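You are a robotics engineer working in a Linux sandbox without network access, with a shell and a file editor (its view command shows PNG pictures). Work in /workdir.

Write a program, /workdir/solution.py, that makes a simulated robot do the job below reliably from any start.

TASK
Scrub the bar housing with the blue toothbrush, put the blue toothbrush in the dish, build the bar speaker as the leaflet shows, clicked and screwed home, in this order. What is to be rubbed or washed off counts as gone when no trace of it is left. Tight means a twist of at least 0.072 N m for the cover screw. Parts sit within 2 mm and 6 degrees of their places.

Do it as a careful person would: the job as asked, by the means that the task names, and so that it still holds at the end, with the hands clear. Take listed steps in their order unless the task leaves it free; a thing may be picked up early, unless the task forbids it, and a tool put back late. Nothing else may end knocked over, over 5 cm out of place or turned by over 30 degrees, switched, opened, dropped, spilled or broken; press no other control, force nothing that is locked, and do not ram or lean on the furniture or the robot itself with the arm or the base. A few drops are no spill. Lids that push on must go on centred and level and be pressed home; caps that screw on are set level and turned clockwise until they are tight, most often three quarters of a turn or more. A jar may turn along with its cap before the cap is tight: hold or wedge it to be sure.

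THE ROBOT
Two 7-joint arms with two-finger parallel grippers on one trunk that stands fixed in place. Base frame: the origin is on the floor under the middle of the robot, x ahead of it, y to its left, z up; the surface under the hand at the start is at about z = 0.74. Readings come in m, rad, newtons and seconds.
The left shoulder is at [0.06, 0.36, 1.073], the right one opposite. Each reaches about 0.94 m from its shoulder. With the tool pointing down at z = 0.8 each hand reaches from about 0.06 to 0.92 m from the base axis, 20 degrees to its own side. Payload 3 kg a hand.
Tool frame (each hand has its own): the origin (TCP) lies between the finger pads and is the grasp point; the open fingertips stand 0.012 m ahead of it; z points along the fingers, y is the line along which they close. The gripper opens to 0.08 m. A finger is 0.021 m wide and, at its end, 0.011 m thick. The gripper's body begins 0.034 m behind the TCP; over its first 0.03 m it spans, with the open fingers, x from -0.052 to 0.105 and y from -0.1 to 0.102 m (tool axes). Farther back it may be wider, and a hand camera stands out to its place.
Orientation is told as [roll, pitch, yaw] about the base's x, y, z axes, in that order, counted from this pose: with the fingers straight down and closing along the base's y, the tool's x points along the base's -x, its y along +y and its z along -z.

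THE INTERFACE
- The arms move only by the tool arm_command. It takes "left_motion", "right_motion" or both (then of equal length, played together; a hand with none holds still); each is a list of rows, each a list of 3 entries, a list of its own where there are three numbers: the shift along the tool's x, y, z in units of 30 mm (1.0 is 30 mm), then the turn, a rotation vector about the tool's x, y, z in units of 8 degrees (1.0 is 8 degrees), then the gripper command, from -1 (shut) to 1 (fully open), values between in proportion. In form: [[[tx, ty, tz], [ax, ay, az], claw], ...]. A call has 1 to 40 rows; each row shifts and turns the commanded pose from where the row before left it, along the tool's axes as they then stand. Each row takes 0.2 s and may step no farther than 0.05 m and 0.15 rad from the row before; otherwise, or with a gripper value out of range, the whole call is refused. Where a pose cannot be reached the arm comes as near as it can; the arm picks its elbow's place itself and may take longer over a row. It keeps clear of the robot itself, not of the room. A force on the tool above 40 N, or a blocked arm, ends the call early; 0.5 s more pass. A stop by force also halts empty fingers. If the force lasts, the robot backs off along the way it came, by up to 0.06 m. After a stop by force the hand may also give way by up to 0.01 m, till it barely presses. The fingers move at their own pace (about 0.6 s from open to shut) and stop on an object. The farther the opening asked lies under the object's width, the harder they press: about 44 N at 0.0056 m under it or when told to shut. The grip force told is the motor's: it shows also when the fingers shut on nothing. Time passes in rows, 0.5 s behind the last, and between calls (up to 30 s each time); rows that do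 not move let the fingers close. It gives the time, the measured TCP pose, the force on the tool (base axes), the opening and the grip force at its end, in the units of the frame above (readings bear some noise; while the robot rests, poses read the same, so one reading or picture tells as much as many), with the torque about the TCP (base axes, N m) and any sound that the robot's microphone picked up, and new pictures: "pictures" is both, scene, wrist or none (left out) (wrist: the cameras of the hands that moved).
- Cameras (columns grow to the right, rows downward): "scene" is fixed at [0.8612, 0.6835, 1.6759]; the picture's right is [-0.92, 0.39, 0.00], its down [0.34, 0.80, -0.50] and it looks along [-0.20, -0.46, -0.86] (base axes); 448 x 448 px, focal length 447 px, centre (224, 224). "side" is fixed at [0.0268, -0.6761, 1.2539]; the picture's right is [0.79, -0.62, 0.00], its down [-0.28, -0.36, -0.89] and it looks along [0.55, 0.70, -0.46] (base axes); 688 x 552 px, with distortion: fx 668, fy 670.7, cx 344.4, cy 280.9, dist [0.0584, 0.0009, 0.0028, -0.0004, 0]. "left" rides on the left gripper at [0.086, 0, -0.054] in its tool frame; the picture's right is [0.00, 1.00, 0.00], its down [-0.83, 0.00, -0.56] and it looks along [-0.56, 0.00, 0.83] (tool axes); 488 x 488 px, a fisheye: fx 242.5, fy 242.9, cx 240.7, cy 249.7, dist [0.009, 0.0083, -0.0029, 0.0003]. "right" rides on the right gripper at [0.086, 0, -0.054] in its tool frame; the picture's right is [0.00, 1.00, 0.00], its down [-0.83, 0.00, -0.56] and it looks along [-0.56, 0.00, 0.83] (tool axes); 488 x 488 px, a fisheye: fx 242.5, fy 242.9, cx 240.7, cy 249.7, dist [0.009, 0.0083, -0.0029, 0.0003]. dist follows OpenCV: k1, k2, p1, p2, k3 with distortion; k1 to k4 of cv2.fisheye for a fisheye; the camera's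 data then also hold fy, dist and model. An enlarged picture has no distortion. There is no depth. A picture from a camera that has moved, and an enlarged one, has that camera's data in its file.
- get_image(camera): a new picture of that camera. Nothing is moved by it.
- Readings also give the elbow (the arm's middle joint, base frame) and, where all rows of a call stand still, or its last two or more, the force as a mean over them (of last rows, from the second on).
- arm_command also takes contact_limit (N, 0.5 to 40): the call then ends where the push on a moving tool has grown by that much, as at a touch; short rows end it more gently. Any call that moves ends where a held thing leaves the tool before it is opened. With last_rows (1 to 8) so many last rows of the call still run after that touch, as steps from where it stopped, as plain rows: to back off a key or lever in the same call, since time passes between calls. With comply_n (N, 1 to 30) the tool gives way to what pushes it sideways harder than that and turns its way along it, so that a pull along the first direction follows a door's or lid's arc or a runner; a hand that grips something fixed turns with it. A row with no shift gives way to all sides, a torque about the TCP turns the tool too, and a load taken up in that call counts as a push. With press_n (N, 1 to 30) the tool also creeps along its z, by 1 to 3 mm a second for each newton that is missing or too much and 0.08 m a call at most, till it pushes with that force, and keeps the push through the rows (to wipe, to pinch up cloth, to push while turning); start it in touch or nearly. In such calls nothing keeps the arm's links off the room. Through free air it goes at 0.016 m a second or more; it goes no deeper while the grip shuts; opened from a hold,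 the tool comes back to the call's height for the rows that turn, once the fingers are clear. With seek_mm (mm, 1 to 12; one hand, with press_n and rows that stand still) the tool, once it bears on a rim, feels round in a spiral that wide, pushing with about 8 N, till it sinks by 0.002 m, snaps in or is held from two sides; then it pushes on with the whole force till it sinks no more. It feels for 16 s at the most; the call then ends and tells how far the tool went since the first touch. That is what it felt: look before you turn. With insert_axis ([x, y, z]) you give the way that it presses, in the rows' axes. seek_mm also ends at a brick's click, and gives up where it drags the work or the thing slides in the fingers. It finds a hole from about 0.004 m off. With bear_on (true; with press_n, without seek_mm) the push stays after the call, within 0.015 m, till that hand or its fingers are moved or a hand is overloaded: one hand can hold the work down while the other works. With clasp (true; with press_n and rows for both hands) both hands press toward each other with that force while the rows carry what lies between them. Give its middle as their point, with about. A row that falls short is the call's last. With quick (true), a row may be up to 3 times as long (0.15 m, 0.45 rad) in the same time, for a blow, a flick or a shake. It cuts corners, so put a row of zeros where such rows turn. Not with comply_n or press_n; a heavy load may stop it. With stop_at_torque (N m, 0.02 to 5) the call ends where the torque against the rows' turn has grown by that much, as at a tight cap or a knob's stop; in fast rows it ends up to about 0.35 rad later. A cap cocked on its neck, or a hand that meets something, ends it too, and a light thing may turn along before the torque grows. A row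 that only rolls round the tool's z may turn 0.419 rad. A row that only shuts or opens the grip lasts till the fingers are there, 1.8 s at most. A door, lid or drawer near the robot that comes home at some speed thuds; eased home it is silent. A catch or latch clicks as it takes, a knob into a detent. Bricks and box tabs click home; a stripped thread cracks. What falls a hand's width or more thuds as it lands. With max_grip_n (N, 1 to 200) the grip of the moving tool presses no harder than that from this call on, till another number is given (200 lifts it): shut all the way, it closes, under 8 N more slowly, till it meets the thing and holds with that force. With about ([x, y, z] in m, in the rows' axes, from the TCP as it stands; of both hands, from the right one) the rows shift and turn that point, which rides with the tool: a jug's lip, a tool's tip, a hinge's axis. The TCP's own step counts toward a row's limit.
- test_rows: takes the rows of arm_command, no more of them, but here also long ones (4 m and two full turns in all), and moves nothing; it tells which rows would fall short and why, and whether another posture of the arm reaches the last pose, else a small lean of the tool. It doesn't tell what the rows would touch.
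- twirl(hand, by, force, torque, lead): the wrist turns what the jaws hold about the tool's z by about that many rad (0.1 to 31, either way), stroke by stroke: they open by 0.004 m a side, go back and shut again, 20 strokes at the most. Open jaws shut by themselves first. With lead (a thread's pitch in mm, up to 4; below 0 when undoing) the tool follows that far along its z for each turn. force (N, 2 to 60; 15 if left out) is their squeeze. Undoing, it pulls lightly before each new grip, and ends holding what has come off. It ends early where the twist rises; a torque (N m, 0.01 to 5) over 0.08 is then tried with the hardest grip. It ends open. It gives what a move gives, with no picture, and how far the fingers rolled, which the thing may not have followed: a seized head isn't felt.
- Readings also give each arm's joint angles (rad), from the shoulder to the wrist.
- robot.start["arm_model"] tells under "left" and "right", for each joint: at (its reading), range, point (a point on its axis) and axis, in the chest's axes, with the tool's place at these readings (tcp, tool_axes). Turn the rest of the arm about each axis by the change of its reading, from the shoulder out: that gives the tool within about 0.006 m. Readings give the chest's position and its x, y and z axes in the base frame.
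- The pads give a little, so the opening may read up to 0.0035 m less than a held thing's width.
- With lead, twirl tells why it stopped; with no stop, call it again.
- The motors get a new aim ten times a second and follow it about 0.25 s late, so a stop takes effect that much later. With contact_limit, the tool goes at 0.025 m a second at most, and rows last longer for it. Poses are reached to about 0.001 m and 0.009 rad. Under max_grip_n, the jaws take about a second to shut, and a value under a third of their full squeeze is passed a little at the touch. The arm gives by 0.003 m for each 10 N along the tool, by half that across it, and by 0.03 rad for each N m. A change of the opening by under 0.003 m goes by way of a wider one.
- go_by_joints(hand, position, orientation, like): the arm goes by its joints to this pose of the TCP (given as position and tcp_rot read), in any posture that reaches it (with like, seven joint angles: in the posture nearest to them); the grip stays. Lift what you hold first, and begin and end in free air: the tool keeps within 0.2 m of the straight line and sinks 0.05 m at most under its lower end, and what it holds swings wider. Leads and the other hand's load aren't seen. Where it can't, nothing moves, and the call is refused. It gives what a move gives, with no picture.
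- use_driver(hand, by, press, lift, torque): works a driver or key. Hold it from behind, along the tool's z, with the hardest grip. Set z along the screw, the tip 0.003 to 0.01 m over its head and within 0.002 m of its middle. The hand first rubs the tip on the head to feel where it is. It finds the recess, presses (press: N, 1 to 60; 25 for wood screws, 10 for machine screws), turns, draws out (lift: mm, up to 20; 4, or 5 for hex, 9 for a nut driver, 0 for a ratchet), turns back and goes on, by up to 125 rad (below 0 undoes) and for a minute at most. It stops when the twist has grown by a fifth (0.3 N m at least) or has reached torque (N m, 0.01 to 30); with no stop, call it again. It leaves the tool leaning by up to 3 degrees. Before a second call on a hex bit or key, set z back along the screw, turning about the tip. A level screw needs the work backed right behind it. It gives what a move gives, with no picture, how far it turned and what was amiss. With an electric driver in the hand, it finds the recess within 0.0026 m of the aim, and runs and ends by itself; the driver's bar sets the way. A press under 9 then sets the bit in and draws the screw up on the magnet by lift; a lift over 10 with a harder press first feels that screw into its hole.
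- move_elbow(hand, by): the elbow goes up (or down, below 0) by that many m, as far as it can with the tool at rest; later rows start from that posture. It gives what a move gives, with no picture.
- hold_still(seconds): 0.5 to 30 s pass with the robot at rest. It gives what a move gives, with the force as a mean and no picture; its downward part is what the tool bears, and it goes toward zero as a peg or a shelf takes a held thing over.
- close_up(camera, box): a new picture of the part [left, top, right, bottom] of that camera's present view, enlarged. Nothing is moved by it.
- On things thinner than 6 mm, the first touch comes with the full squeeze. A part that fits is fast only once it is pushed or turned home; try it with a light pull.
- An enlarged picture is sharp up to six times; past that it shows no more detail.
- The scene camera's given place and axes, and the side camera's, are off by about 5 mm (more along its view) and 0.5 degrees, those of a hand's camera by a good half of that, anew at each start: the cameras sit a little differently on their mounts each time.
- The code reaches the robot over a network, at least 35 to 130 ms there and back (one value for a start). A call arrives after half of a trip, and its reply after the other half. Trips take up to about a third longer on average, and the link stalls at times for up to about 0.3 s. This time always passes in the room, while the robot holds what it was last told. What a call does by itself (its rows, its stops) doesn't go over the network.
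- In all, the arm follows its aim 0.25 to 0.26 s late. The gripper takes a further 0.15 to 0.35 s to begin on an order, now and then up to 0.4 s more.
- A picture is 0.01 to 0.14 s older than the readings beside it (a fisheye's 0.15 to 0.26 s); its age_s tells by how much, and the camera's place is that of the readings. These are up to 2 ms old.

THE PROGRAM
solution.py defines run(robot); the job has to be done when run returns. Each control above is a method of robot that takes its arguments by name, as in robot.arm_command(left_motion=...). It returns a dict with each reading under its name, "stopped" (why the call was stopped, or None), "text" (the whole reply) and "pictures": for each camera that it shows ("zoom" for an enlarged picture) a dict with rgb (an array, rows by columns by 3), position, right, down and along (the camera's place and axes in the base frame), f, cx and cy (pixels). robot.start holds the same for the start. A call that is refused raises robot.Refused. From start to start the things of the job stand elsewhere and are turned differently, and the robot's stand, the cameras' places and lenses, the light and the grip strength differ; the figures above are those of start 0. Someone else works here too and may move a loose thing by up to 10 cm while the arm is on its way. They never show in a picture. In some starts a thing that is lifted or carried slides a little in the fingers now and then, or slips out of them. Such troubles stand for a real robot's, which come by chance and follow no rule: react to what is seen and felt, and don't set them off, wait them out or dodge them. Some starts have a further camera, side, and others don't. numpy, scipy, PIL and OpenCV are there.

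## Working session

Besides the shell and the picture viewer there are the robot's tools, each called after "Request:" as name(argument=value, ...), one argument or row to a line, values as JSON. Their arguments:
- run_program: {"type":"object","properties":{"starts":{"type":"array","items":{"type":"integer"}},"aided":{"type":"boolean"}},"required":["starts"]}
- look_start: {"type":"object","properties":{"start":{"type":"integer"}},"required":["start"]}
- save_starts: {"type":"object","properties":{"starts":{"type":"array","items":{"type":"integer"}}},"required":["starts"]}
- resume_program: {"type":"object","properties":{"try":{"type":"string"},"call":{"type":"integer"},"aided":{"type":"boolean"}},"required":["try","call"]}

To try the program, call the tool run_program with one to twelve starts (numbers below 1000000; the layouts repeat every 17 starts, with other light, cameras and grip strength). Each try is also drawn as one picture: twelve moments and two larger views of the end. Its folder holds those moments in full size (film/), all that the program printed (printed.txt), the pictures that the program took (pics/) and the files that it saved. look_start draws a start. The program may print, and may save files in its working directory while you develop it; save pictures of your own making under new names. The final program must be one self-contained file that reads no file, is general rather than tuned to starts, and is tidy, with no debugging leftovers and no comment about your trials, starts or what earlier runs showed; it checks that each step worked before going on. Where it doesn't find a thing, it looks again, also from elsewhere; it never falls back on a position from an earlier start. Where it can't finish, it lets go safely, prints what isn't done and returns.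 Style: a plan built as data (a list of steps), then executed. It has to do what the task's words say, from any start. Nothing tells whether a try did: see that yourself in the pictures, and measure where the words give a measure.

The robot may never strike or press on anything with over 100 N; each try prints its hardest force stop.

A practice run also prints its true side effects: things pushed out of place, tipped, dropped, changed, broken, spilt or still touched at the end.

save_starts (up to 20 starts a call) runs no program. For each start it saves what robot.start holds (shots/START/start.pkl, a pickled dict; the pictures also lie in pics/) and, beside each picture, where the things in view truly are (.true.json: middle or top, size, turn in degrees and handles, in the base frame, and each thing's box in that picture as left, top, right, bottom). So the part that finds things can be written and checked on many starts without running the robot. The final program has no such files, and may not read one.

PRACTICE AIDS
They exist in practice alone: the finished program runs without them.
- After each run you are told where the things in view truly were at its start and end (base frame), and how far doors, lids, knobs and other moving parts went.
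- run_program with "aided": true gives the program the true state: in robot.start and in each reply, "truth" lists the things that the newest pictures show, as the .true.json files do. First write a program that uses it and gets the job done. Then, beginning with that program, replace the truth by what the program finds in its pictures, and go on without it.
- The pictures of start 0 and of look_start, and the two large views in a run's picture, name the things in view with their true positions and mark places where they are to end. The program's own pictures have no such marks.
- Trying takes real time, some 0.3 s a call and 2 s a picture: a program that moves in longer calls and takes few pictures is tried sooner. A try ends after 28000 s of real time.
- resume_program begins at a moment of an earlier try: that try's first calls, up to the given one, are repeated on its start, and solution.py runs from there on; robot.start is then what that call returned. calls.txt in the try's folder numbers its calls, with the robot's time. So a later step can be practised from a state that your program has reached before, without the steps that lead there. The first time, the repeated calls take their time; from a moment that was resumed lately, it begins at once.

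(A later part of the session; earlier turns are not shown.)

```bash
cd /workdir && wc -l src/*.py && cat src/8_job.py
```

```text
   182 src/1_geometry.py
   210 src/2_things.py
    53 src/3_relief.py
   445 src/4_vision.py
   222 src/5_arms.py
   143 src/6_plans.py
   362 src/7_bench.py
   434 src/8_job.py
  2051 total
# ---------------------------------------------------------------------------------------------------------------------
# The job

BRISTLES = np.array([0, -92, 0])  # the foremost tips, in the brush's frame
BRUSH_SLOPE = 37
STROKE = 7
SCREW_SET, SCREW_HOME = 2.3, -3.0  # the height of a screw's tip in the cover's frame
SCREW_HEAD, ON_BIT = (0, 0, 13.8), 11.5  # and how far below the bit's tip a screw reaches
TIGHT = 15  # the cost of a grasp with little room
EIGHTHS = range(0, 360, 45)
DRIVER_TURNS = np.array([pose(yaw=way) @ pose(roll=lean) @ pose(yaw=yaw - way) for lean in (0, 2, 4, 6, 9, 13, 18)
                         for way in EIGHTHS[:8 if lean else 1] for yaw in EIGHTHS])
HAND_TURNS = np.array([pose(pitch=-lean) @ pose(yaw=yaw) @ DOWN for lean in (0, 20) for yaw in EIGHTHS])
IN_DISH = tuple((pose(x, y, 12 + z + 1.6 * slope, -slope, roll) @ pose(z=-12, yaw=turn),
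                 (y - x) / 10 + abs(roll) / 8 + (z + 1.6 * slope) / 2 + turn / 90)
                for x, y, z, roll, slope, turn in product((0, -10, -19), (0, 13), (2, 7, 13, 20, 28, 36, 45, 55),
                                                          (12, 0, -12, -19, -26, -33, -40), (0, 8, 16), (0, 180)))


class Job(Bench):
    """The steps of the job. Each may be tried again after a setback, and goes on from the state that it finds."""

    def __init__(self, robot):
        super().__init__(robot)
        self.at_work = None  # the thing that the present step has begun with
        self.unchecked = None  # the arm, the part and the place of an insertion that is yet to be looked at
        self.stain = None  # the points of the housing's floor that were dirty at first
        self.bouts = []  # the places that are yet to be rubbed
        self.driver_axes = None  # of the electric driver as it stood, in the tool block's frame
        self.on_bit = None  # the screw that hangs on its magnet
        self.tight = []  # the screws that it has driven home

    def arm_with(self, kind):
        return next((arm for arm in (self.left, self.right) if arm.load and arm.load.kind is kind), None)

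    def holding(self, kind, goals):
        """The arm that holds a thing of this kind, which is picked up first if need be."""
        if arm := self.arm_with(kind):
            return arm
        self.return_driver()
        for _ in range(5):
            if not (self.at_work and self.at_work.views):
                self.at_work = self.find(kind, self.at_work)
            if arm := self.take(self.at_work, goals):
                return arm
            if not (self.set_aside(self.at_work) or self.rake_out()):
                print(f"neither hand can take the {kind.name} as it lies")
                self.unfit.append(self.at_work)
                self.at_work = None
        raise Setback(f"neither hand can bring the {kind.name} to its place")

    def dirt(self, views, contrast):
        """The points of the housing's floor, in its frame, that are yellower than the rest by the contrast."""
        housing = self.one(HOUSING)
        grid = around((0, 0), (40, 170), 1)
        points = grid.places(FLOOR + 0.2)
        bare = Relief([Body(HOUSING, pose())], grid, 0).under(points, 3) < FLOOR + 1
        bare &= np.hypot(points[..., 0], np.abs(points[..., 1]) - 118) > 28
        placed, stained = carried(housing.pose, points[bare]), np.zeros(grid.size, np.uint8)
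        for view in views:
            shown = view.shows(placed, self.bodies)
            if shown.sum() > 300:
                tint = sample(blurred(view.tint, 2), view.project(placed)[0][:, None])[:, 0]
                yellow = tint[:, 0] - tint[:, 1]
                stained[bare] |= shown & (yellow > np.quantile(yellow[shown], 0.4) + contrast)
        return points[cv2.morphologyEx(stained, cv2.MORPH_OPEN, grid.disc(2)) > 0]

    def brush_pose(self, x, y, slope=BRUSH_SLOPE):
        """The brush across the housing, head down, with its foremost bristles on this place of the floor."""
        return self.one(HOUSING).pose @ pose(x, y, FLOOR, slope, 0, 90) @ frame(-BRISTLES)

    def note_touch(self, arm):
        """The bristles are on the floor: tell from that how far the brush has turned in the fingers."""
        holds = [pose(z=8, pitch=pitch) @ pose(z=-8) @ arm.hold for pitch in np.arange(-15, 15, 0.25)]
        arm.hold = min(holds, key=lambda hold: abs(carried(arm.tool @ hold, BRISTLES)[2] - TABLE - FLOOR))

    def rub(self, arm, x, y):
        """One bout of rubbing to and fro over this place of the floor. The brush gives way in the fingers, so it is
        held the flatter, as far as the housing's wall allows, the more it has turned."""
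        flattest = np.clip(np.degrees(np.arctan2(RIM - FLOOR - 8, 45.4 + x - STROKE)), 25, BRUSH_SLOPE)
        goal = min((self.brush_pose(x, y, slope) for slope in np.linspace(flattest, BRUSH_SLOPE, 7)),
                   key=lambda goal: abs(slant(goal @ inv(arm.hold)) - 40))
        self.travel(arm, raised(goal, 30) @ inv(arm.hold))
        self.check_hold(arm, arm.picture(carried(arm.load.pose, (0, -20, 12)), 130))
        tool = arm.line_up(goal @ inv(arm.hold), carried(arm.hold, BRISTLES))
        if arm.feel_down(raised(tool, 10), 5):
            arm.rise(20)
            raise Setback("the bristles meet something above the floor")
        arm.feel_down(raised(tool, -4), limit=2)
        along = STROKE * self.one(HOUSING).pose[:3, 0]
        arm.press(2, [frame(along * way) @ arm.aim for way in (1, -1) * 9 + (0,)], STROKE + 0.1, rest=0)
        self.note_touch(arm)
        arm.rise(20)

    def look_for_dirt(self, y, contrast):
        point = carried(self.one(HOUSING).pose, (0, y, FLOOR))
        views = [self.look(self.right, point, 150, 180, yaw, 25) for yaw in (60, -60)]
        self.refit(self.one(HOUSING), views)
        return self.dirt(views, contrast)

    def plan_bouts(self, dirt):
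        """The places to rub: in each third of the floor's width that is dirty, twice on each of two tracks."""
        middle = np.median(self.stain[:, 1])
        tracks = np.clip(np.quantile(dirt[:, 1], (0.28, 0.28, 0.72, 0.72)), middle - 11, middle + 11)
        self.bouts = list(product(19 * np.unique(np.clip(np.round(dirt[:, 0] / 20), -1, 1)), tracks))

    def find_stain(self):
        self.stain = self.dirt(self.one(HOUSING).views, 0.15)
        if not len(self.stain):
            self.stain = np.vstack([self.look_for_dirt(y, 0.1) for y in (-70, 70)])
        if not len(self.stain):
            raise Setback("no dirt is to be seen in the housing")
        self.plan_bouts(self.stain)

    def scrub(self):
        y = np.median(self.stain[:, 1])
        while self.bouts:
            self.rub(self.holding(BRUSH, Goals(self.brush_pose(0, y)[None], np.zeros(1))), *self.bouts[0])
            del self.bouts[0]
        dirt = self.look_for_dirt(y, 0.06)
        dirt = dirt[norm(dirt[:, None] - self.stain, axis=2).min(1) < 2]
        if len(dirt):
            self.plan_bouts(dirt)
            raise Setback("some dirt is left")

    def lay_in_dish(self):
        seat, dish = Seat(BRUSH, DISH, (0, 0, 4), leeway=IN_DISH), self.find(DISH)
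        arm = self.holding(BRUSH, seat.goals(dish))
        brush = arm.load
        arm.feel_down(self.hover(arm, seat, dish) @ inv(arm.hold), 4, 2)
        self.let_go(arm)
        brush.pose, dish = dish.pose, self.find(DISH)
        grid = around(dish.middle, 130, 1)
        maps, _ = mosaic(dish.views, ["blue"], grid, TABLE + 12, [])
        within = (np.abs(carried(inv(dish.pose), grid.places())[..., :2]) < (31, 115)).all(-1)
        if (maps["blue"][within] > 0.5).sum() < 150:
            raise Setback("the toothbrush is not in the dish")

    def hover(self, arm, seat, base):
        """Hold the load just over its seat and measure both; returns the pose that it is to have."""
        goal = inv(base.pose) @ self.best_goal(arm, seat.goals(base))
        tool = base.pose @ goal @ inv(arm.hold)
        self.travel(arm, raised(tool, self.lack(arm, tool, 6, 6)))
        view = arm.picture(arm.load.pose[:3, 3], np.clip(2 * arm.load.shape.radius + 50, 90, 150))
        if not self.check_hold(arm, view) and not self.veer:
            raise Setback(f"the {seat.kind.name} does not sit in the fingers as it should")
        if not self.refit(base, [view]) and base.kind is DISH:
            raise Setback("the dish is no longer where it was seen")
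        return base.pose @ goal

    def insert(self, arm, seat, base):
        """Bring the load into its seat and push it home; returns its place on the base."""
        for _ in range(3):
            goal = self.hover(arm, seat, base)
            tool, arm.clicked = arm.line_up(goal @ inv(arm.hold), arm.hold[:3, 3]), False
            if not arm.feel_down(raised(tool, max(self.lack(arm, tool, 1.5, 2), 2)), 3):
                arm.feel_down(raised(tool, -3 - seat.drop))
            for effort in range(4):
                down = (arm.load.pose - goal)[2, 3] < seat.slack
                if arm.clicked or (down and not seat.clicks and (effort or not seat.push)):
                    return inv(base.pose) @ raised(goal, -seat.drop)
                if not seat.push or effort == 3:
                    break
                arm.press(seat.push + 4 * effort * down, **({"seek_mm": 3} if effort and not down else {}))
            arm.ease()
            arm.rise(10)
        raise Setback(f"the {seat.kind.name} does not go home")

    def sits(self, arm, part, base, place, play, slack=1.8):
        """Look whether the part is at this place of the base, and note where it is."""
        tilt, round_ = min(40 / part.shape.radius, 1), part.kind.turns == 24
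        for turn in (0, 100):
            part.pose = base.pose @ place
            views = self.examine(arm, part, turn)
            self.refit(base, views)
            part.pose = base.pose @ place
            guesses = [Guess(part, (1.2, 1.2, 0.5, tilt, tilt, 0 if round_ else 1.5)),
                       Guess(part, (4, 4, 4, 6 * tilt, 6 * tilt, 0 if round_ else 5), odds=0.8)]
            fit = measure(guesses, views, self.without(part, arm.load))
            miss, high = change_between(part.pose, fit.body.pose), (fit.body.corners - part.corners)[:, 2].max()
            if fit.good:
                part.pose, part.views = fit.body.pose, tuple(views[::-1])
                if norm(miss[:2]) < play and high < slack and norm(miss[3:]) < 5.5:
                    return True
        return False

    def mount(self, seat):
        base = self.one(seat.base)
        if not self.unchecked:
            arm = self.holding(seat.kind, seat.goals(base))
            try:
                self.unchecked = arm, arm.load, self.insert(arm, seat, base)
            except Setback:
                if arm.load:
                    self.put_back(arm)
                raise
        arm, part, place = self.unchecked
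        if arm.load:
            self.let_go(arm)
        seen, self.unchecked = self.sits(arm, part, base, place, seat.play), None
        if not (arm.clicked if seat.clicks else seen):
            raise Setback(f"the {seat.kind.name} does not sit in its place")
        self.mounted.append(part)

    def measure_housing(self):
        housing = self.one(HOUSING)
        if not self.refit(housing, self.examine(self.left, housing), (1.5, 1.5, 0, 0, 0, 0.5)):
            raise Setback("the housing is no longer where it was seen")

    def take_driver(self):
        if self.right.load:
            return
        tool, stand = self.one(ELECTRIC_DRIVER), self.one(TOOL_BLOCK)
        tool.views = [self.look(self.right, tool.pose[:3, 3] + UP * 150, 230, yaw=yaw, lean=30) for yaw in (-60, 30)]
        self.refit(stand, tool.views, (2, 2, 0, 0, 0, 1))
        hole = stand.pose @ frame(DRIVER_HOLE)
        fit = measure([Guess(replace(tool, pose=hole @ pose(yaw=yaw)), (0.7, 0.7, 0.5, 1.5, 1.5, 8), hole,
                             odds=0.85 if yaw else 1) for yaw in (0, 90, 180, 270)], tool.views, self.without(tool))
        if not fit.good:
            raise Setback("the electric driver is not in its block")
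        tool.pose = fit.body.pose
        self.driver_axes = levelled(inv(stand.pose) @ tool.pose, UP)[:3, :3]
        if self.take(tool, Goals(tool.pose[None], np.zeros(1))) is not self.right:
            raise Setback("the right hand cannot take the electric driver")

    def driver_pose(self, site, *tips):
        """The easiest pose of the driver with its tip at the first point and room to go to the others; or None."""
        arm = self.right
        paths = np.array([frame(tip) @ DRIVER_TURNS @ inv(arm.hold) for tip in tips])
        sight = carried(paths[0], np.linspace(arm.hold[:3, 3], MOUNT[:3, 3], 30)[1:])
        costs = 2 * angle_between(DRIVER_TURNS[:, :3, 2], UP) + 3 * (site.bench.headroom(sight, 4) < 0)
        costs += np.abs(arm.posture(paths[0])[2] - arm.posture(arm.tool)[2]) / 200 + arm.strain(paths).max(0)
        for tools in paths:
            if (free := np.isfinite(costs)).any():
                costs[free] += site.cost(arm, tools[free], arm.opening)
                costs[free] += tightness(site.close, arm.tips(tools[free]), **FINGER_ROOM)
        if np.isfinite(costs.min()):
            return frame(tips[0]) @ DRIVER_TURNS[costs.argmin()]

    def bring_bit(self, goal, height):
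        """Hold the driver that high over this pose and measure how it sits; returns a close picture of the place."""
        arm = self.right
        self.travel(arm, raised(goal, height) @ inv(arm.hold))
        views = [arm.picture(goal[:3, 3], 70), arm.picture(carried(arm.load.pose, (0, 0, 130)), 130)]
        fit = measure([Guess(arm.load, (2, 0.4, 2.5, 0.7, 2.5, 1), arm.tool @ pose(z=8))], views, [])
        if not fit.good:
            raise Setback("the electric driver does not sit in the fingers as it should")
        arm.load.pose, arm.hold = fit.body.pose, inv(arm.tool) @ fit.body.pose
        return views[0]

    def run_driver(self, goal, **how):
        """Work the driver from 5 mm over this pose; returns whether it found the screw's recess."""
        arm = self.right
        arm.follow([arm.line_up(raised(goal, 5) @ inv(arm.hold), arm.hold[:3, 3])], rest=1)
        arm.call("use_driver", hand=arm.name, **how)
        arm.aim, found = arm.tool, "no recess" not in arm.reading["text"]
        arm.rise(15)
        return found

    def over_screw(self, screw):
        """Bring the bit over a standing screw and measure both; returns the driver's pose on its head."""
        head = carried(screw.pose, SCREW_HEAD)
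        goal = self.driver_pose(Site(self.without(screw, self.right.load), head, self.litter), head)
        if goal is None:
            raise Setback("the electric driver cannot get at the screw")
        fit = measure([Guess(screw, (1, 1, 0.1, 2, 2, 0))], [self.bring_bit(goal, 8)], self.without(screw))
        return frame(carried((fit.body if fit.good else screw).pose, SCREW_HEAD), goal[:3, :3])

    def tighten(self, place):
        cover = self.one(COVER)
        screw = min((body for body in self.mounted if body.kind is SCREW),
                    key=lambda body: norm(body.middle - carried(cover.pose, (*place, 0))))
        if screw not in self.tight:
            self.take_driver()
            if not self.run_driver(self.over_screw(screw), by=125, press=10, lift=4, torque=0.2):
                raise Setback("the bit has not found the screw's recess")
            if not self.sits(self.right, screw, cover, pose(*place, SCREW_HOME), 2, 1):
                raise Setback("the screw is not home")
            self.tight.append(screw)

    def draw_up(self, screw):
        """Take a standing screw onto the driver's magnet."""
        arm = self.right
        self.take_driver()
        screw.views = ()
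        self.run_driver(self.over_screw(screw), by=1, press=4, lift=20)
        hanging = Body(SCREW, arm.load.pose @ pose(z=-ON_BIT))
        fit = measure([Guess(hanging, (1.5, 1.5, 1.5, 4, 4, 0))], [arm.picture(hanging.middle, 70)], [arm.load])
        if not fit.good:
            raise Setback("the screw has not come up on the bit")
        self.bodies, self.on_bit = self.without(screw), screw

    def drive_from_bit(self, place):
        """Bring the screw that hangs on the bit to its hole, and drive it in."""
        arm, cover = self.right, self.one(COVER)
        tip = carried(cover.pose, (*place[:2], 6.7 + ON_BIT))
        goal = self.driver_pose(Site(self.without(arm.load), tip, self.litter), tip)
        if goal is None:
            raise Setback("the electric driver cannot get at the hole")
        self.travel(arm, raised(goal, 40) @ inv(arm.hold))
        self.refit(cover, [self.bring_bit(goal, 10)])
        goal[:3, 3] = carried(cover.pose, (*place[:2], 6.7 + ON_BIT))
        screw, self.on_bit = self.on_bit, None
        self.bodies.append(screw)
        found = self.run_driver(goal, by=125, press=10, lift=14, torque=0.2)
        if self.sits(arm, screw, cover, pose(*place[:2], SCREW_HOME), 2, 1):
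            self.tight += [screw] * found
        elif not self.sits(arm, screw, cover, frame(place), 3.5):
            raise Setback("the screw has not gone into its hole")
        self.mounted.append(screw)

    def set_screw(self, seat):
        """Stand a screw in its hole with the fingers; one that they cannot well get at, the driver's magnet brings."""
        if not (self.on_bit or self.unchecked or self.arm_with(SCREW)):
            self.return_driver()
            screw = self.at_work = self.find(SCREW, self.at_work)
            choice = self.choose_grasp(screw, seat.goals(self.one(COVER)), [])
            if screw.pose[2, 2] > 0.95 and (not choice or choice[1].cost > TIGHT):
                self.draw_up(screw)
        if self.on_bit:
            self.drive_from_bit(seat.place)
        else:
            self.mount(seat)

    def ways_out(self, body, stroke):
        """The directions in which a stroke brings the body nearer to a place with room for the hand, best first."""
        clutter, relief = self.clutter(body), Relief(self.without(body), BENCH)
        passable = clutter.under(BENCH.places(), body.shape.radius) < body.corners[:, 2].min() + 2
        far = np.full(BENCH.size, 1e4, np.float32)
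        for place in around(body.middle, 360, 30).places(TABLE + 20).reshape(-1, 3):
            tools = frame(place) @ HAND_TURNS
            if passable[BENCH.index(place)] and len(tools := tools[np.isfinite(self.right.strain(tools))]) > 4:
                if (relief.headroom(self.right.bulk(tools), 15) > 0).sum() > 4:
                    far[BENCH.index(place)] = 0
        for _ in range(90):
            far = np.where(passable, np.minimum(far, cv2.erode(far, BENCH.disc(6)) + 6), far)
        far = np.minimum(far, cv2.erode(far, BENCH.disc(body.shape.radius + 6)) + 60)
        ways = unit(circle(20, 0))[1:]
        paths = body.middle + ways[:, None] * np.linspace(0, stroke, 8)[:, None]
        core = (carried(body.pose, body.shape.skin[0][::20]) - body.middle) * (0.7, 0.7, 1)
        free = (relief.headroom(paths[..., None, :] + core) > -1.5).all(1)
        left = far[BENCH.index(paths[:, 3:])].mean(1)
        return [ways[k] for k in np.argsort(left) if free[k] and left[k] < min(far[BENCH.index(body.middle)], 1e3) + 5]

    def shove(self, body):
        """Push the body a little way with the driver's bit; returns whether there was a way to."""
        arm, floor, stroke = self.right, body.corners[:, 2].min(), max(2 * body.shape.radius, 25)
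        site = Site(self.without(body, arm.load), body.middle, self.litter)
        for way in self.ways_out(body, stroke):
            behind = body.middle - way * np.arange(100)[:, None]
            start = np.r_[behind[np.argmax(body.gap(behind) > 7), :2], floor + 2.5]
            goal = self.driver_pose(site, *(start + way * length for length in np.linspace(0, stroke + 4, 3)))
            if goal is not None:
                self.bring_bit(goal, 25)
                arm.feel_down(arm.line_up(goal @ inv(arm.hold), arm.hold[:3, 3]), 4)
                arm.feel_down(frame(way * (stroke + 4)) @ arm.aim, 4, 4)
                arm.follow([frame(-4 * way) @ arm.aim, frame(30 * UP - 4 * way) @ arm.aim])
                body.pose = frame(way * stroke) @ body.pose
                return True
        return False

    def rake_out(self):
        """Shove the thing at work out of its corner until a hand can get at it; returns whether one can."""
        self.take_driver()
        for _ in range(16):
            tool, body = self.right.load, self.at_work
            tool.pose = self.right.origin @ self.right.hold  # what counts is the room with the driver back in its block
            choice = self.choose_grasp(body, Goals(body.pose[None], np.zeros(1)), [])
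            if (choice and choice[1].cost < 2 * TIGHT) or not self.shove(body):
                break
            self.at_work = self.inspect(body, 45) or self.find(body.kind)
        self.return_driver()
        return bool(choice)

    def return_driver(self):
        if arm := self.arm_with(ELECTRIC_DRIVER):
            seat = Seat(ELECTRIC_DRIVER, TOOL_BLOCK, DRIVER_HOLE, slack=5, leeway=[(frame(axes=self.driver_axes), 0)])
            self.insert(arm, seat, self.one(TOOL_BLOCK))
            self.let_go(arm)

    def hands_clear(self):
        for arm in (self.left, self.right):
            if arm.load:
                self.put_back(arm)
            self.park(arm)


def mounting(kind, base, *places, **how):
    return [(f"fit the {kind.name}", Job.mount, Seat(kind, base, place, **how)) for place in places]


PLAN = [
    ("look around", Job.look_around),
    ("find the dirt", Job.find_stain),
    ("scrub the housing", Job.scrub),
    ("put the toothbrush in the dish", Job.lay_in_dish),
    *mounting(BATTERY, HOUSING, (0, 56, FLOOR)),
    *mounting(GASKET, HOUSING, (0, 118, FLOOR), (0, -118, FLOOR), push=0, drop=11.5, play=1.7),
    *mounting(BOARD, HOUSING, (0, 0, 25.6)),
    *mounting(DRIVER, HOUSING, (0, 118, 17.7), (0, -118, 17.7), play=1.7),
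    *mounting(PLUG, BOARD, (11, -8, 3), push=12, clicks=True, drop=1.5),
    *mounting(CLAMP, HOUSING, (0, 118, 30.8), (0, -118, 30.8), push=6, clicks=True),
    *mounting(TUBE, HOUSING, (0, 181, FLOOR), (0, -181, FLOOR), push=10),
    ("measure the housing", Job.measure_housing),
    *mounting(COVER, HOUSING, (0, 0, 31.1), push=6),
    *mounting(FOOT, COVER, (0, 181, 22.3), (0, -181, 22.3), push=10, clicks=True),
    *(("set a cover screw", Job.set_screw, Seat(SCREW, COVER, (*place, SCREW_SET), push=2)) for place in SCREW_PLACES),
    *(("tighten a cover screw", Job.tighten, place) for place in SCREW_PLACES),
    ("put the electric driver back", Job.return_driver),
    ("take the hands clear", Job.hands_clear),
]


def carry_out(job, name, action, *arguments):
    """Do one step of the plan, with further tries after setbacks; returns whether it is done."""
    job.at_work, job.unchecked, job.shunned = None, None, []
    for job.veer in (0, 60, -60, 120, -120, 30):
        job.unfit = []
        try:
            action(job, *arguments)
            return True
        except Setback as setback:
            print(f"{name}: {setback}")
    return False


def run(robot):
    job = Job(robot)
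    for number, step in enumerate(PLAN):
        if not carry_out(job, *step):
            carry_out(job, *PLAN[-1])
            print("Not done:", "; ".join(name for name, *_ in PLAN[number:-1]))
            return
    print("The job is done.")
```

```bash
cd /workdir && cat src/5_arms.py
```

```text
# ---------------------------------------------------------------------------------------------------------------------
# The arms

DOWN = pose(pitch=180)
UPPER_ARM, FOREARM, REACH = 327, 392.5, 712
FLANGE, WRIST = 207, 88  # from the TCP back along the tool, and from there across to the wrist


class Setback(Exception):
    """Something went otherwise than planned; the step may be tried again."""


def box_skin(low, high, spacing):
    axes = [np.linspace(a, b, int(np.ceil((b - a) / spacing)) + 1) for a, b in zip(low, high)]
    points = np.stack(np.meshgrid(*axes), -1).reshape(-1, 3)
    return points[((points == low) | (points == high)).any(1)]


FINGER_SKIN = np.vstack([box_skin((-9, 0, -4), (9, 11.5, 12), 2.3), box_skin((-10.5, 0, -34), (10.5, 25, -4), 3.5)])
PALM_BOX, CAMERA_BOX = ((-22, -103, -112), (22, 103, -34)), ((75, -18, -84), (111, 18, -47))
HAND_SKIN = np.vstack([box_skin(*PALM_BOX, 12), box_skin(*CAMERA_BOX, 12),
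                       box_skin((-51, -16, -80), (-27, 16, -42), 12), box_skin((22, -10, -100), (80, 10, -65), 20),
                       box_skin((10, -75, -160), (75, -10, -115), 22),
                       *(circle(44, z) for z in range(-210, -100, 25))])
HAND_CORNERS = np.vstack([box_skin(*box, 300) for box in (PALM_BOX, CAMERA_BOX)])
FOREARM_BALL = np.vstack([circle(58, 0), circle(50, -29), circle(29, -50)[::2], [(0, 0, -58)]])


def fingers(opening):
    finger = FINGER_SKIN + (0, opening / 2, 0)
    return np.vstack([finger, finger * (1, -1, 1)])


class Arm:
    """One arm with its camera. `load` is the body that it holds, and `hold` that body's pose in the tool's frame."""

    def __init__(self, robot, name):
        start = robot.start
        chest = frame(1000 * np.array(start["chest position"]), np.transpose(start["chest axes"]))
        self.robot, self.name, self.reading = robot, name, start
        self.shoulder = carried(chest, 1000 * np.array(start["arm_model"][name]["point"][0]))
        self.side = np.sign(self.shoulder[1])
        self.lens = {key: start["pictures"][name][key] for key in ("f", "cx", "cy")}
        self.eye = Eye(MOUNT, mat_tint(start["pictures"][name]["rgb"]))
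        self.claw, self.load, self.hold = 1.0, None, None
        self.width = None  # of the load, between the pads
        self.origin = None  # the tool's pose where the load was taken
        self.clicked = False  # whether the load was heard to snap in, and not to pop out again
        self.aim = self.tool  # the pose that the arm is told to hold; it follows in steps of 1 mm and half a degree

    def read(self, what):
        return np.array(self.reading[f"{self.name}_{what}"])

    @property
    def tool(self):
        return frame(1000 * self.read("position"), Rotation.from_euler("xyz", self.read("tcp_rot")).as_matrix()) @ DOWN

    @property
    def opening(self):
        return 1000 * float(self.read("opening"))

    @property
    def yaw(self):
        return np.degrees(np.arctan2(-self.tool[0, 1], self.tool[1, 1]))

    def posture(self, tools):
        """For each tool pose, with the elbow up: the wrist, the elbow, and the last joint's turn from its middle."""
        along = tools[..., :3, 2]
        flange, elbow = tools[..., :3, 3] - FLANGE * along, self.shoulder
        for _ in range(3):
            outward = unit(np.cross(along, np.cross(flange - elbow, along)))
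            wrist = flange - WRIST * outward
            span, ahead = norm(wrist - self.shoulder, axis=-1, keepdims=True), unit(wrist - self.shoulder)
            foot = np.clip((span ** 2 + UPPER_ARM ** 2 - FOREARM ** 2) / (2 * span), -UPPER_ARM, UPPER_ARM)
            upward = unit(UP - ahead * ahead[..., 2:])
            elbow = self.shoulder + foot * ahead + np.sqrt(UPPER_ARM ** 2 - foot ** 2) * upward
        twist = np.degrees(np.arctan2(*(-(outward * tools[..., :3, axis]).sum(-1) for axis in (1, 0))))
        return wrist, elbow, (twist + 45 * self.side + 180) % 360 - 180

    def strain(self, tools):
        """What each tool pose costs in reach and in the last joint's turn; infinite where the arm cannot take it."""
        wrist, _, twist = self.posture(tools)
        spare = REACH - norm(wrist - self.shoulder, axis=-1)
        cost = np.maximum(25 - spare, 0) / 8 + np.maximum(np.abs(twist) - 130, 0) / 10
        return np.where((spare > 0) & (np.abs(twist) < 154), cost, np.inf)

    def within_reach(self, tool):
        """The tool pose, leaned toward the shoulder about its tip or its load's by as little as the arm needs."""
        tip = frame((tool @ self.hold if self.load else tool)[:3, 3])
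        leans = np.outer(np.arange(12), np.r_[0, 0, 0, unit(np.cross(UP, self.shoulder - tip[:3, 3]))])
        tools = nudged(tip, leans) @ inv(tip) @ tool
        return tools[np.isfinite(self.strain(tools)).argmax()]

    def bulk(self, tools):
        """Points on the hand's body, the camera, the wrist and the forearm, for each tool pose."""
        wrist, elbow, _ = self.posture(tools)
        centres = wrist[..., None, :] + (elbow - wrist)[..., None, :] * np.linspace(0, 0.6, 7)[:, None]
        forearm = (centres[..., None, :] + FOREARM_BALL).reshape(tools.shape[:-2] + (-1, 3))
        return np.concatenate([carried(tools, HAND_SKIN), forearm], axis=-2)

    def tips(self, tools):
        """Points on the fingers and on what they hold, for each tool pose."""
        held = [carried(self.hold, np.vstack([self.load.shape.skin[0], self.load.shape.corners]))] if self.load else []
        return carried(tools, np.vstack([fingers(self.opening), *held]))

    def room(self, relief, tools, margin):
        """How far the arm and its load could go down from each tool pose, with that margin to the sides."""
        return np.minimum(relief.headroom(self.tips(tools), margin), relief.headroom(self.bulk(tools), margin))

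    def way_to(self, goal):
        """Closely spaced poses from here to the goal; the hand turns the way round that its last joint allows."""
        ends = np.array([self.aim, goal])
        swings = np.array([Rotation.align_vectors([end[:3, 2]], [-UP])[0].as_rotvec(degrees=True) for end in ends])
        level = Rotation.from_rotvec(-swings, degrees=True).as_matrix() @ ends[:, :3, :3]
        yaws, twists = np.degrees(np.arctan2(-level[:, 0, 1], level[:, 1, 1])), self.posture(ends)[2]
        yaws[1] -= 360 * np.round((np.diff(yaws) - np.diff(twists))[0] / 360)
        stops = np.c_[ends[:, :3, 3], swings, yaws]
        count = int(np.abs(np.diff(stops, axis=0) / (33, 33, 33, 6, 6, 6, 8)).max()) + 2
        return np.array([nudged(pose(yaw=stop[6]) @ DOWN, stop[:6]) for stop in np.linspace(*stops, count)])

    def call(self, control, **arguments):
        try:
            self.reading = getattr(self.robot, control)(**arguments)
        except self.robot.Refused as refusal:
            raise Setback(f"the robot refused: {refusal}") from refusal
        for sound in re.findall("snap|pop", " ".join(re.findall("^heard: .*", self.reading["text"], re.MULTILINE))):
            self.clicked = sound == "snap"
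        if self.load:
            kind, self.load.pose = self.load.kind, self.tool @ self.hold
            if self.opening < self.width / 3 or "left the" in (self.reading["stopped"] or ""):
                self.open(self.width + 2)
                raise Setback(f"the {kind.name} slipped out of the fingers")

    def command(self, rows, **options):
        """Play rows of shifts and turns in the tool's axes; returns whether a touch ended them."""
        rows = [[list(np.divide(row[:3], 30)), list(np.divide(row[3:], 8)), self.claw] for row in rows]
        for first in range(0, len(rows), 40):
            self.call("arm_command", **{f"{self.name}_motion": rows[first:first + 40]}, **options)
            stopped = self.reading["stopped"] or ""
            if "as much as was asked" in stopped or (stopped and "seek_mm" in options):
                return True
            if stopped or "out of reach" in self.reading["text"]:
                raise Setback(f"the {self.name} arm did not get through: {stopped or 'out of reach'}")
        return False

    def follow(self, poses, step=45, rest=0, **options):
        """Go through the poses in straight lines, then wait for `rest` rows; returns whether a touch came first."""
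        rows, poses = [], [self.aim, *poses]
        for here, there in zip(poses, poses[1:]):
            change = change_between(here, there)
            count = int(max(norm(change[:3]) / step, norm(change[3:]) / 8.3)) + 1
            rows += [(change.reshape(2, 3) @ axes).ravel() / count
                     for axes in nudged(here, np.outer(np.arange(count) / count, change))[:, :3, :3]]
        try:
            touched = self.command(rows + [np.zeros(6)] * rest, **options)
        finally:
            self.aim = self.tool
        miss = change_between(poses[-1], self.tool)
        if not touched and "press_n" not in options and norm(miss[3:]) < 0.8:
            trust = 0.5 if norm(poses[-1][:3, 3] - poses[0][:3, 3]) < 30 and norm(miss[:3]) < 2.5 else 0.85
            self.aim = frame(trust * miss[:3]) @ poses[-1]
        return touched

    @property
    def sagging(self):
        """Whether the upper arm has rolled so far that the elbow leaves its place on top."""
        return abs(self.read("joint angles")[2]) > 0.45

    def straighten(self):
        """Bring the elbow back on top; the tool needs some free air around it."""
        like = self.read("joint angles")
        like[:3] = (like[0] + like[2] + np.pi) % (2 * np.pi) - np.pi, like[1] * np.cos(like[2]), 0
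        with suppress(self.robot.Refused):
            self.reading = self.robot.go_by_joints(hand=self.name, position=list(self.read("position")),
                                                   orientation=list(self.read("tcp_rot")), like=list(like))
        self.aim = self.tool

    def rise(self, height):
        self.follow([self.within_reach(raised(self.aim, height))])

    def feel_down(self, goal, step=2, limit=3):
        """Go slowly to the goal; returns whether a touch came first."""
        return self.follow([goal], step, contact_limit=limit)

    def line_up(self, goal, point):
        """Go over the goal at the present height; returns the goal, shifted so that this point of the tool's frame
        gets to its place although the hand is turned a little otherwise than it is told."""
        self.follow([raised(goal, self.aim[2, 3] - goal[2, 3])], rest=1)
        return frame((goal - self.tool)[:3, :3] @ point) @ goal

    def press(self, force, poses=(), step=7, rest=8, **options):
        """Push straight down with the force, while going through the poses."""
        self.follow(poses, step, rest, press_n=force, insert_axis=list(-self.tool[2, :3]), **options)

    def ease(self):
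        """Take back a push that lasts."""
        self.call("hold_still", seconds=0.5)
        force = self.read("force")
        if norm(force) > 2.5:
            self.follow([frame(force * (0.15, 0.15, 0.35)) @ self.aim])
            self.aim = self.tool

    def open(self, width):
        self.claw, self.load = min(width / 40 - 1, 1), None
        self.command([np.zeros(6)])

    def shut(self, force):
        self.claw = -1
        self.command([np.zeros(6)], max_grip_n=force)
        self.call("hold_still", seconds=0.5)

    def picture(self, point, size):
        """An enlarged picture, about `size` across, around the point."""
        self.call("hold_still", seconds=1.0)
        local = carried(inv(self.tool @ self.eye.mount), point)
        pixel = self.lens["f"] * np.arctan2(norm(local[:2]), local[2]) * unit(local[:2])
        half = int(np.clip(self.lens["f"] * np.arctan(size / 2 / norm(local)), 40, 150))
        u, v = np.clip(pixel + (self.lens["cx"], self.lens["cy"]), half + 1, 486 - half).astype(int).tolist()
        box = [u - half, v - half, u + half, v + half]
        picture = self.robot.close_up(camera=self.name, box=box)["pictures"]["zoom"]
        axes = np.transpose([picture[axis] for axis in ("right", "down", "along")]) @ MOUNT[:3, :3].T
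        return View(picture, self.eye, frame(self.tool[:3, 3], Rotation.from_matrix(axes).as_matrix()), self.opening)
```

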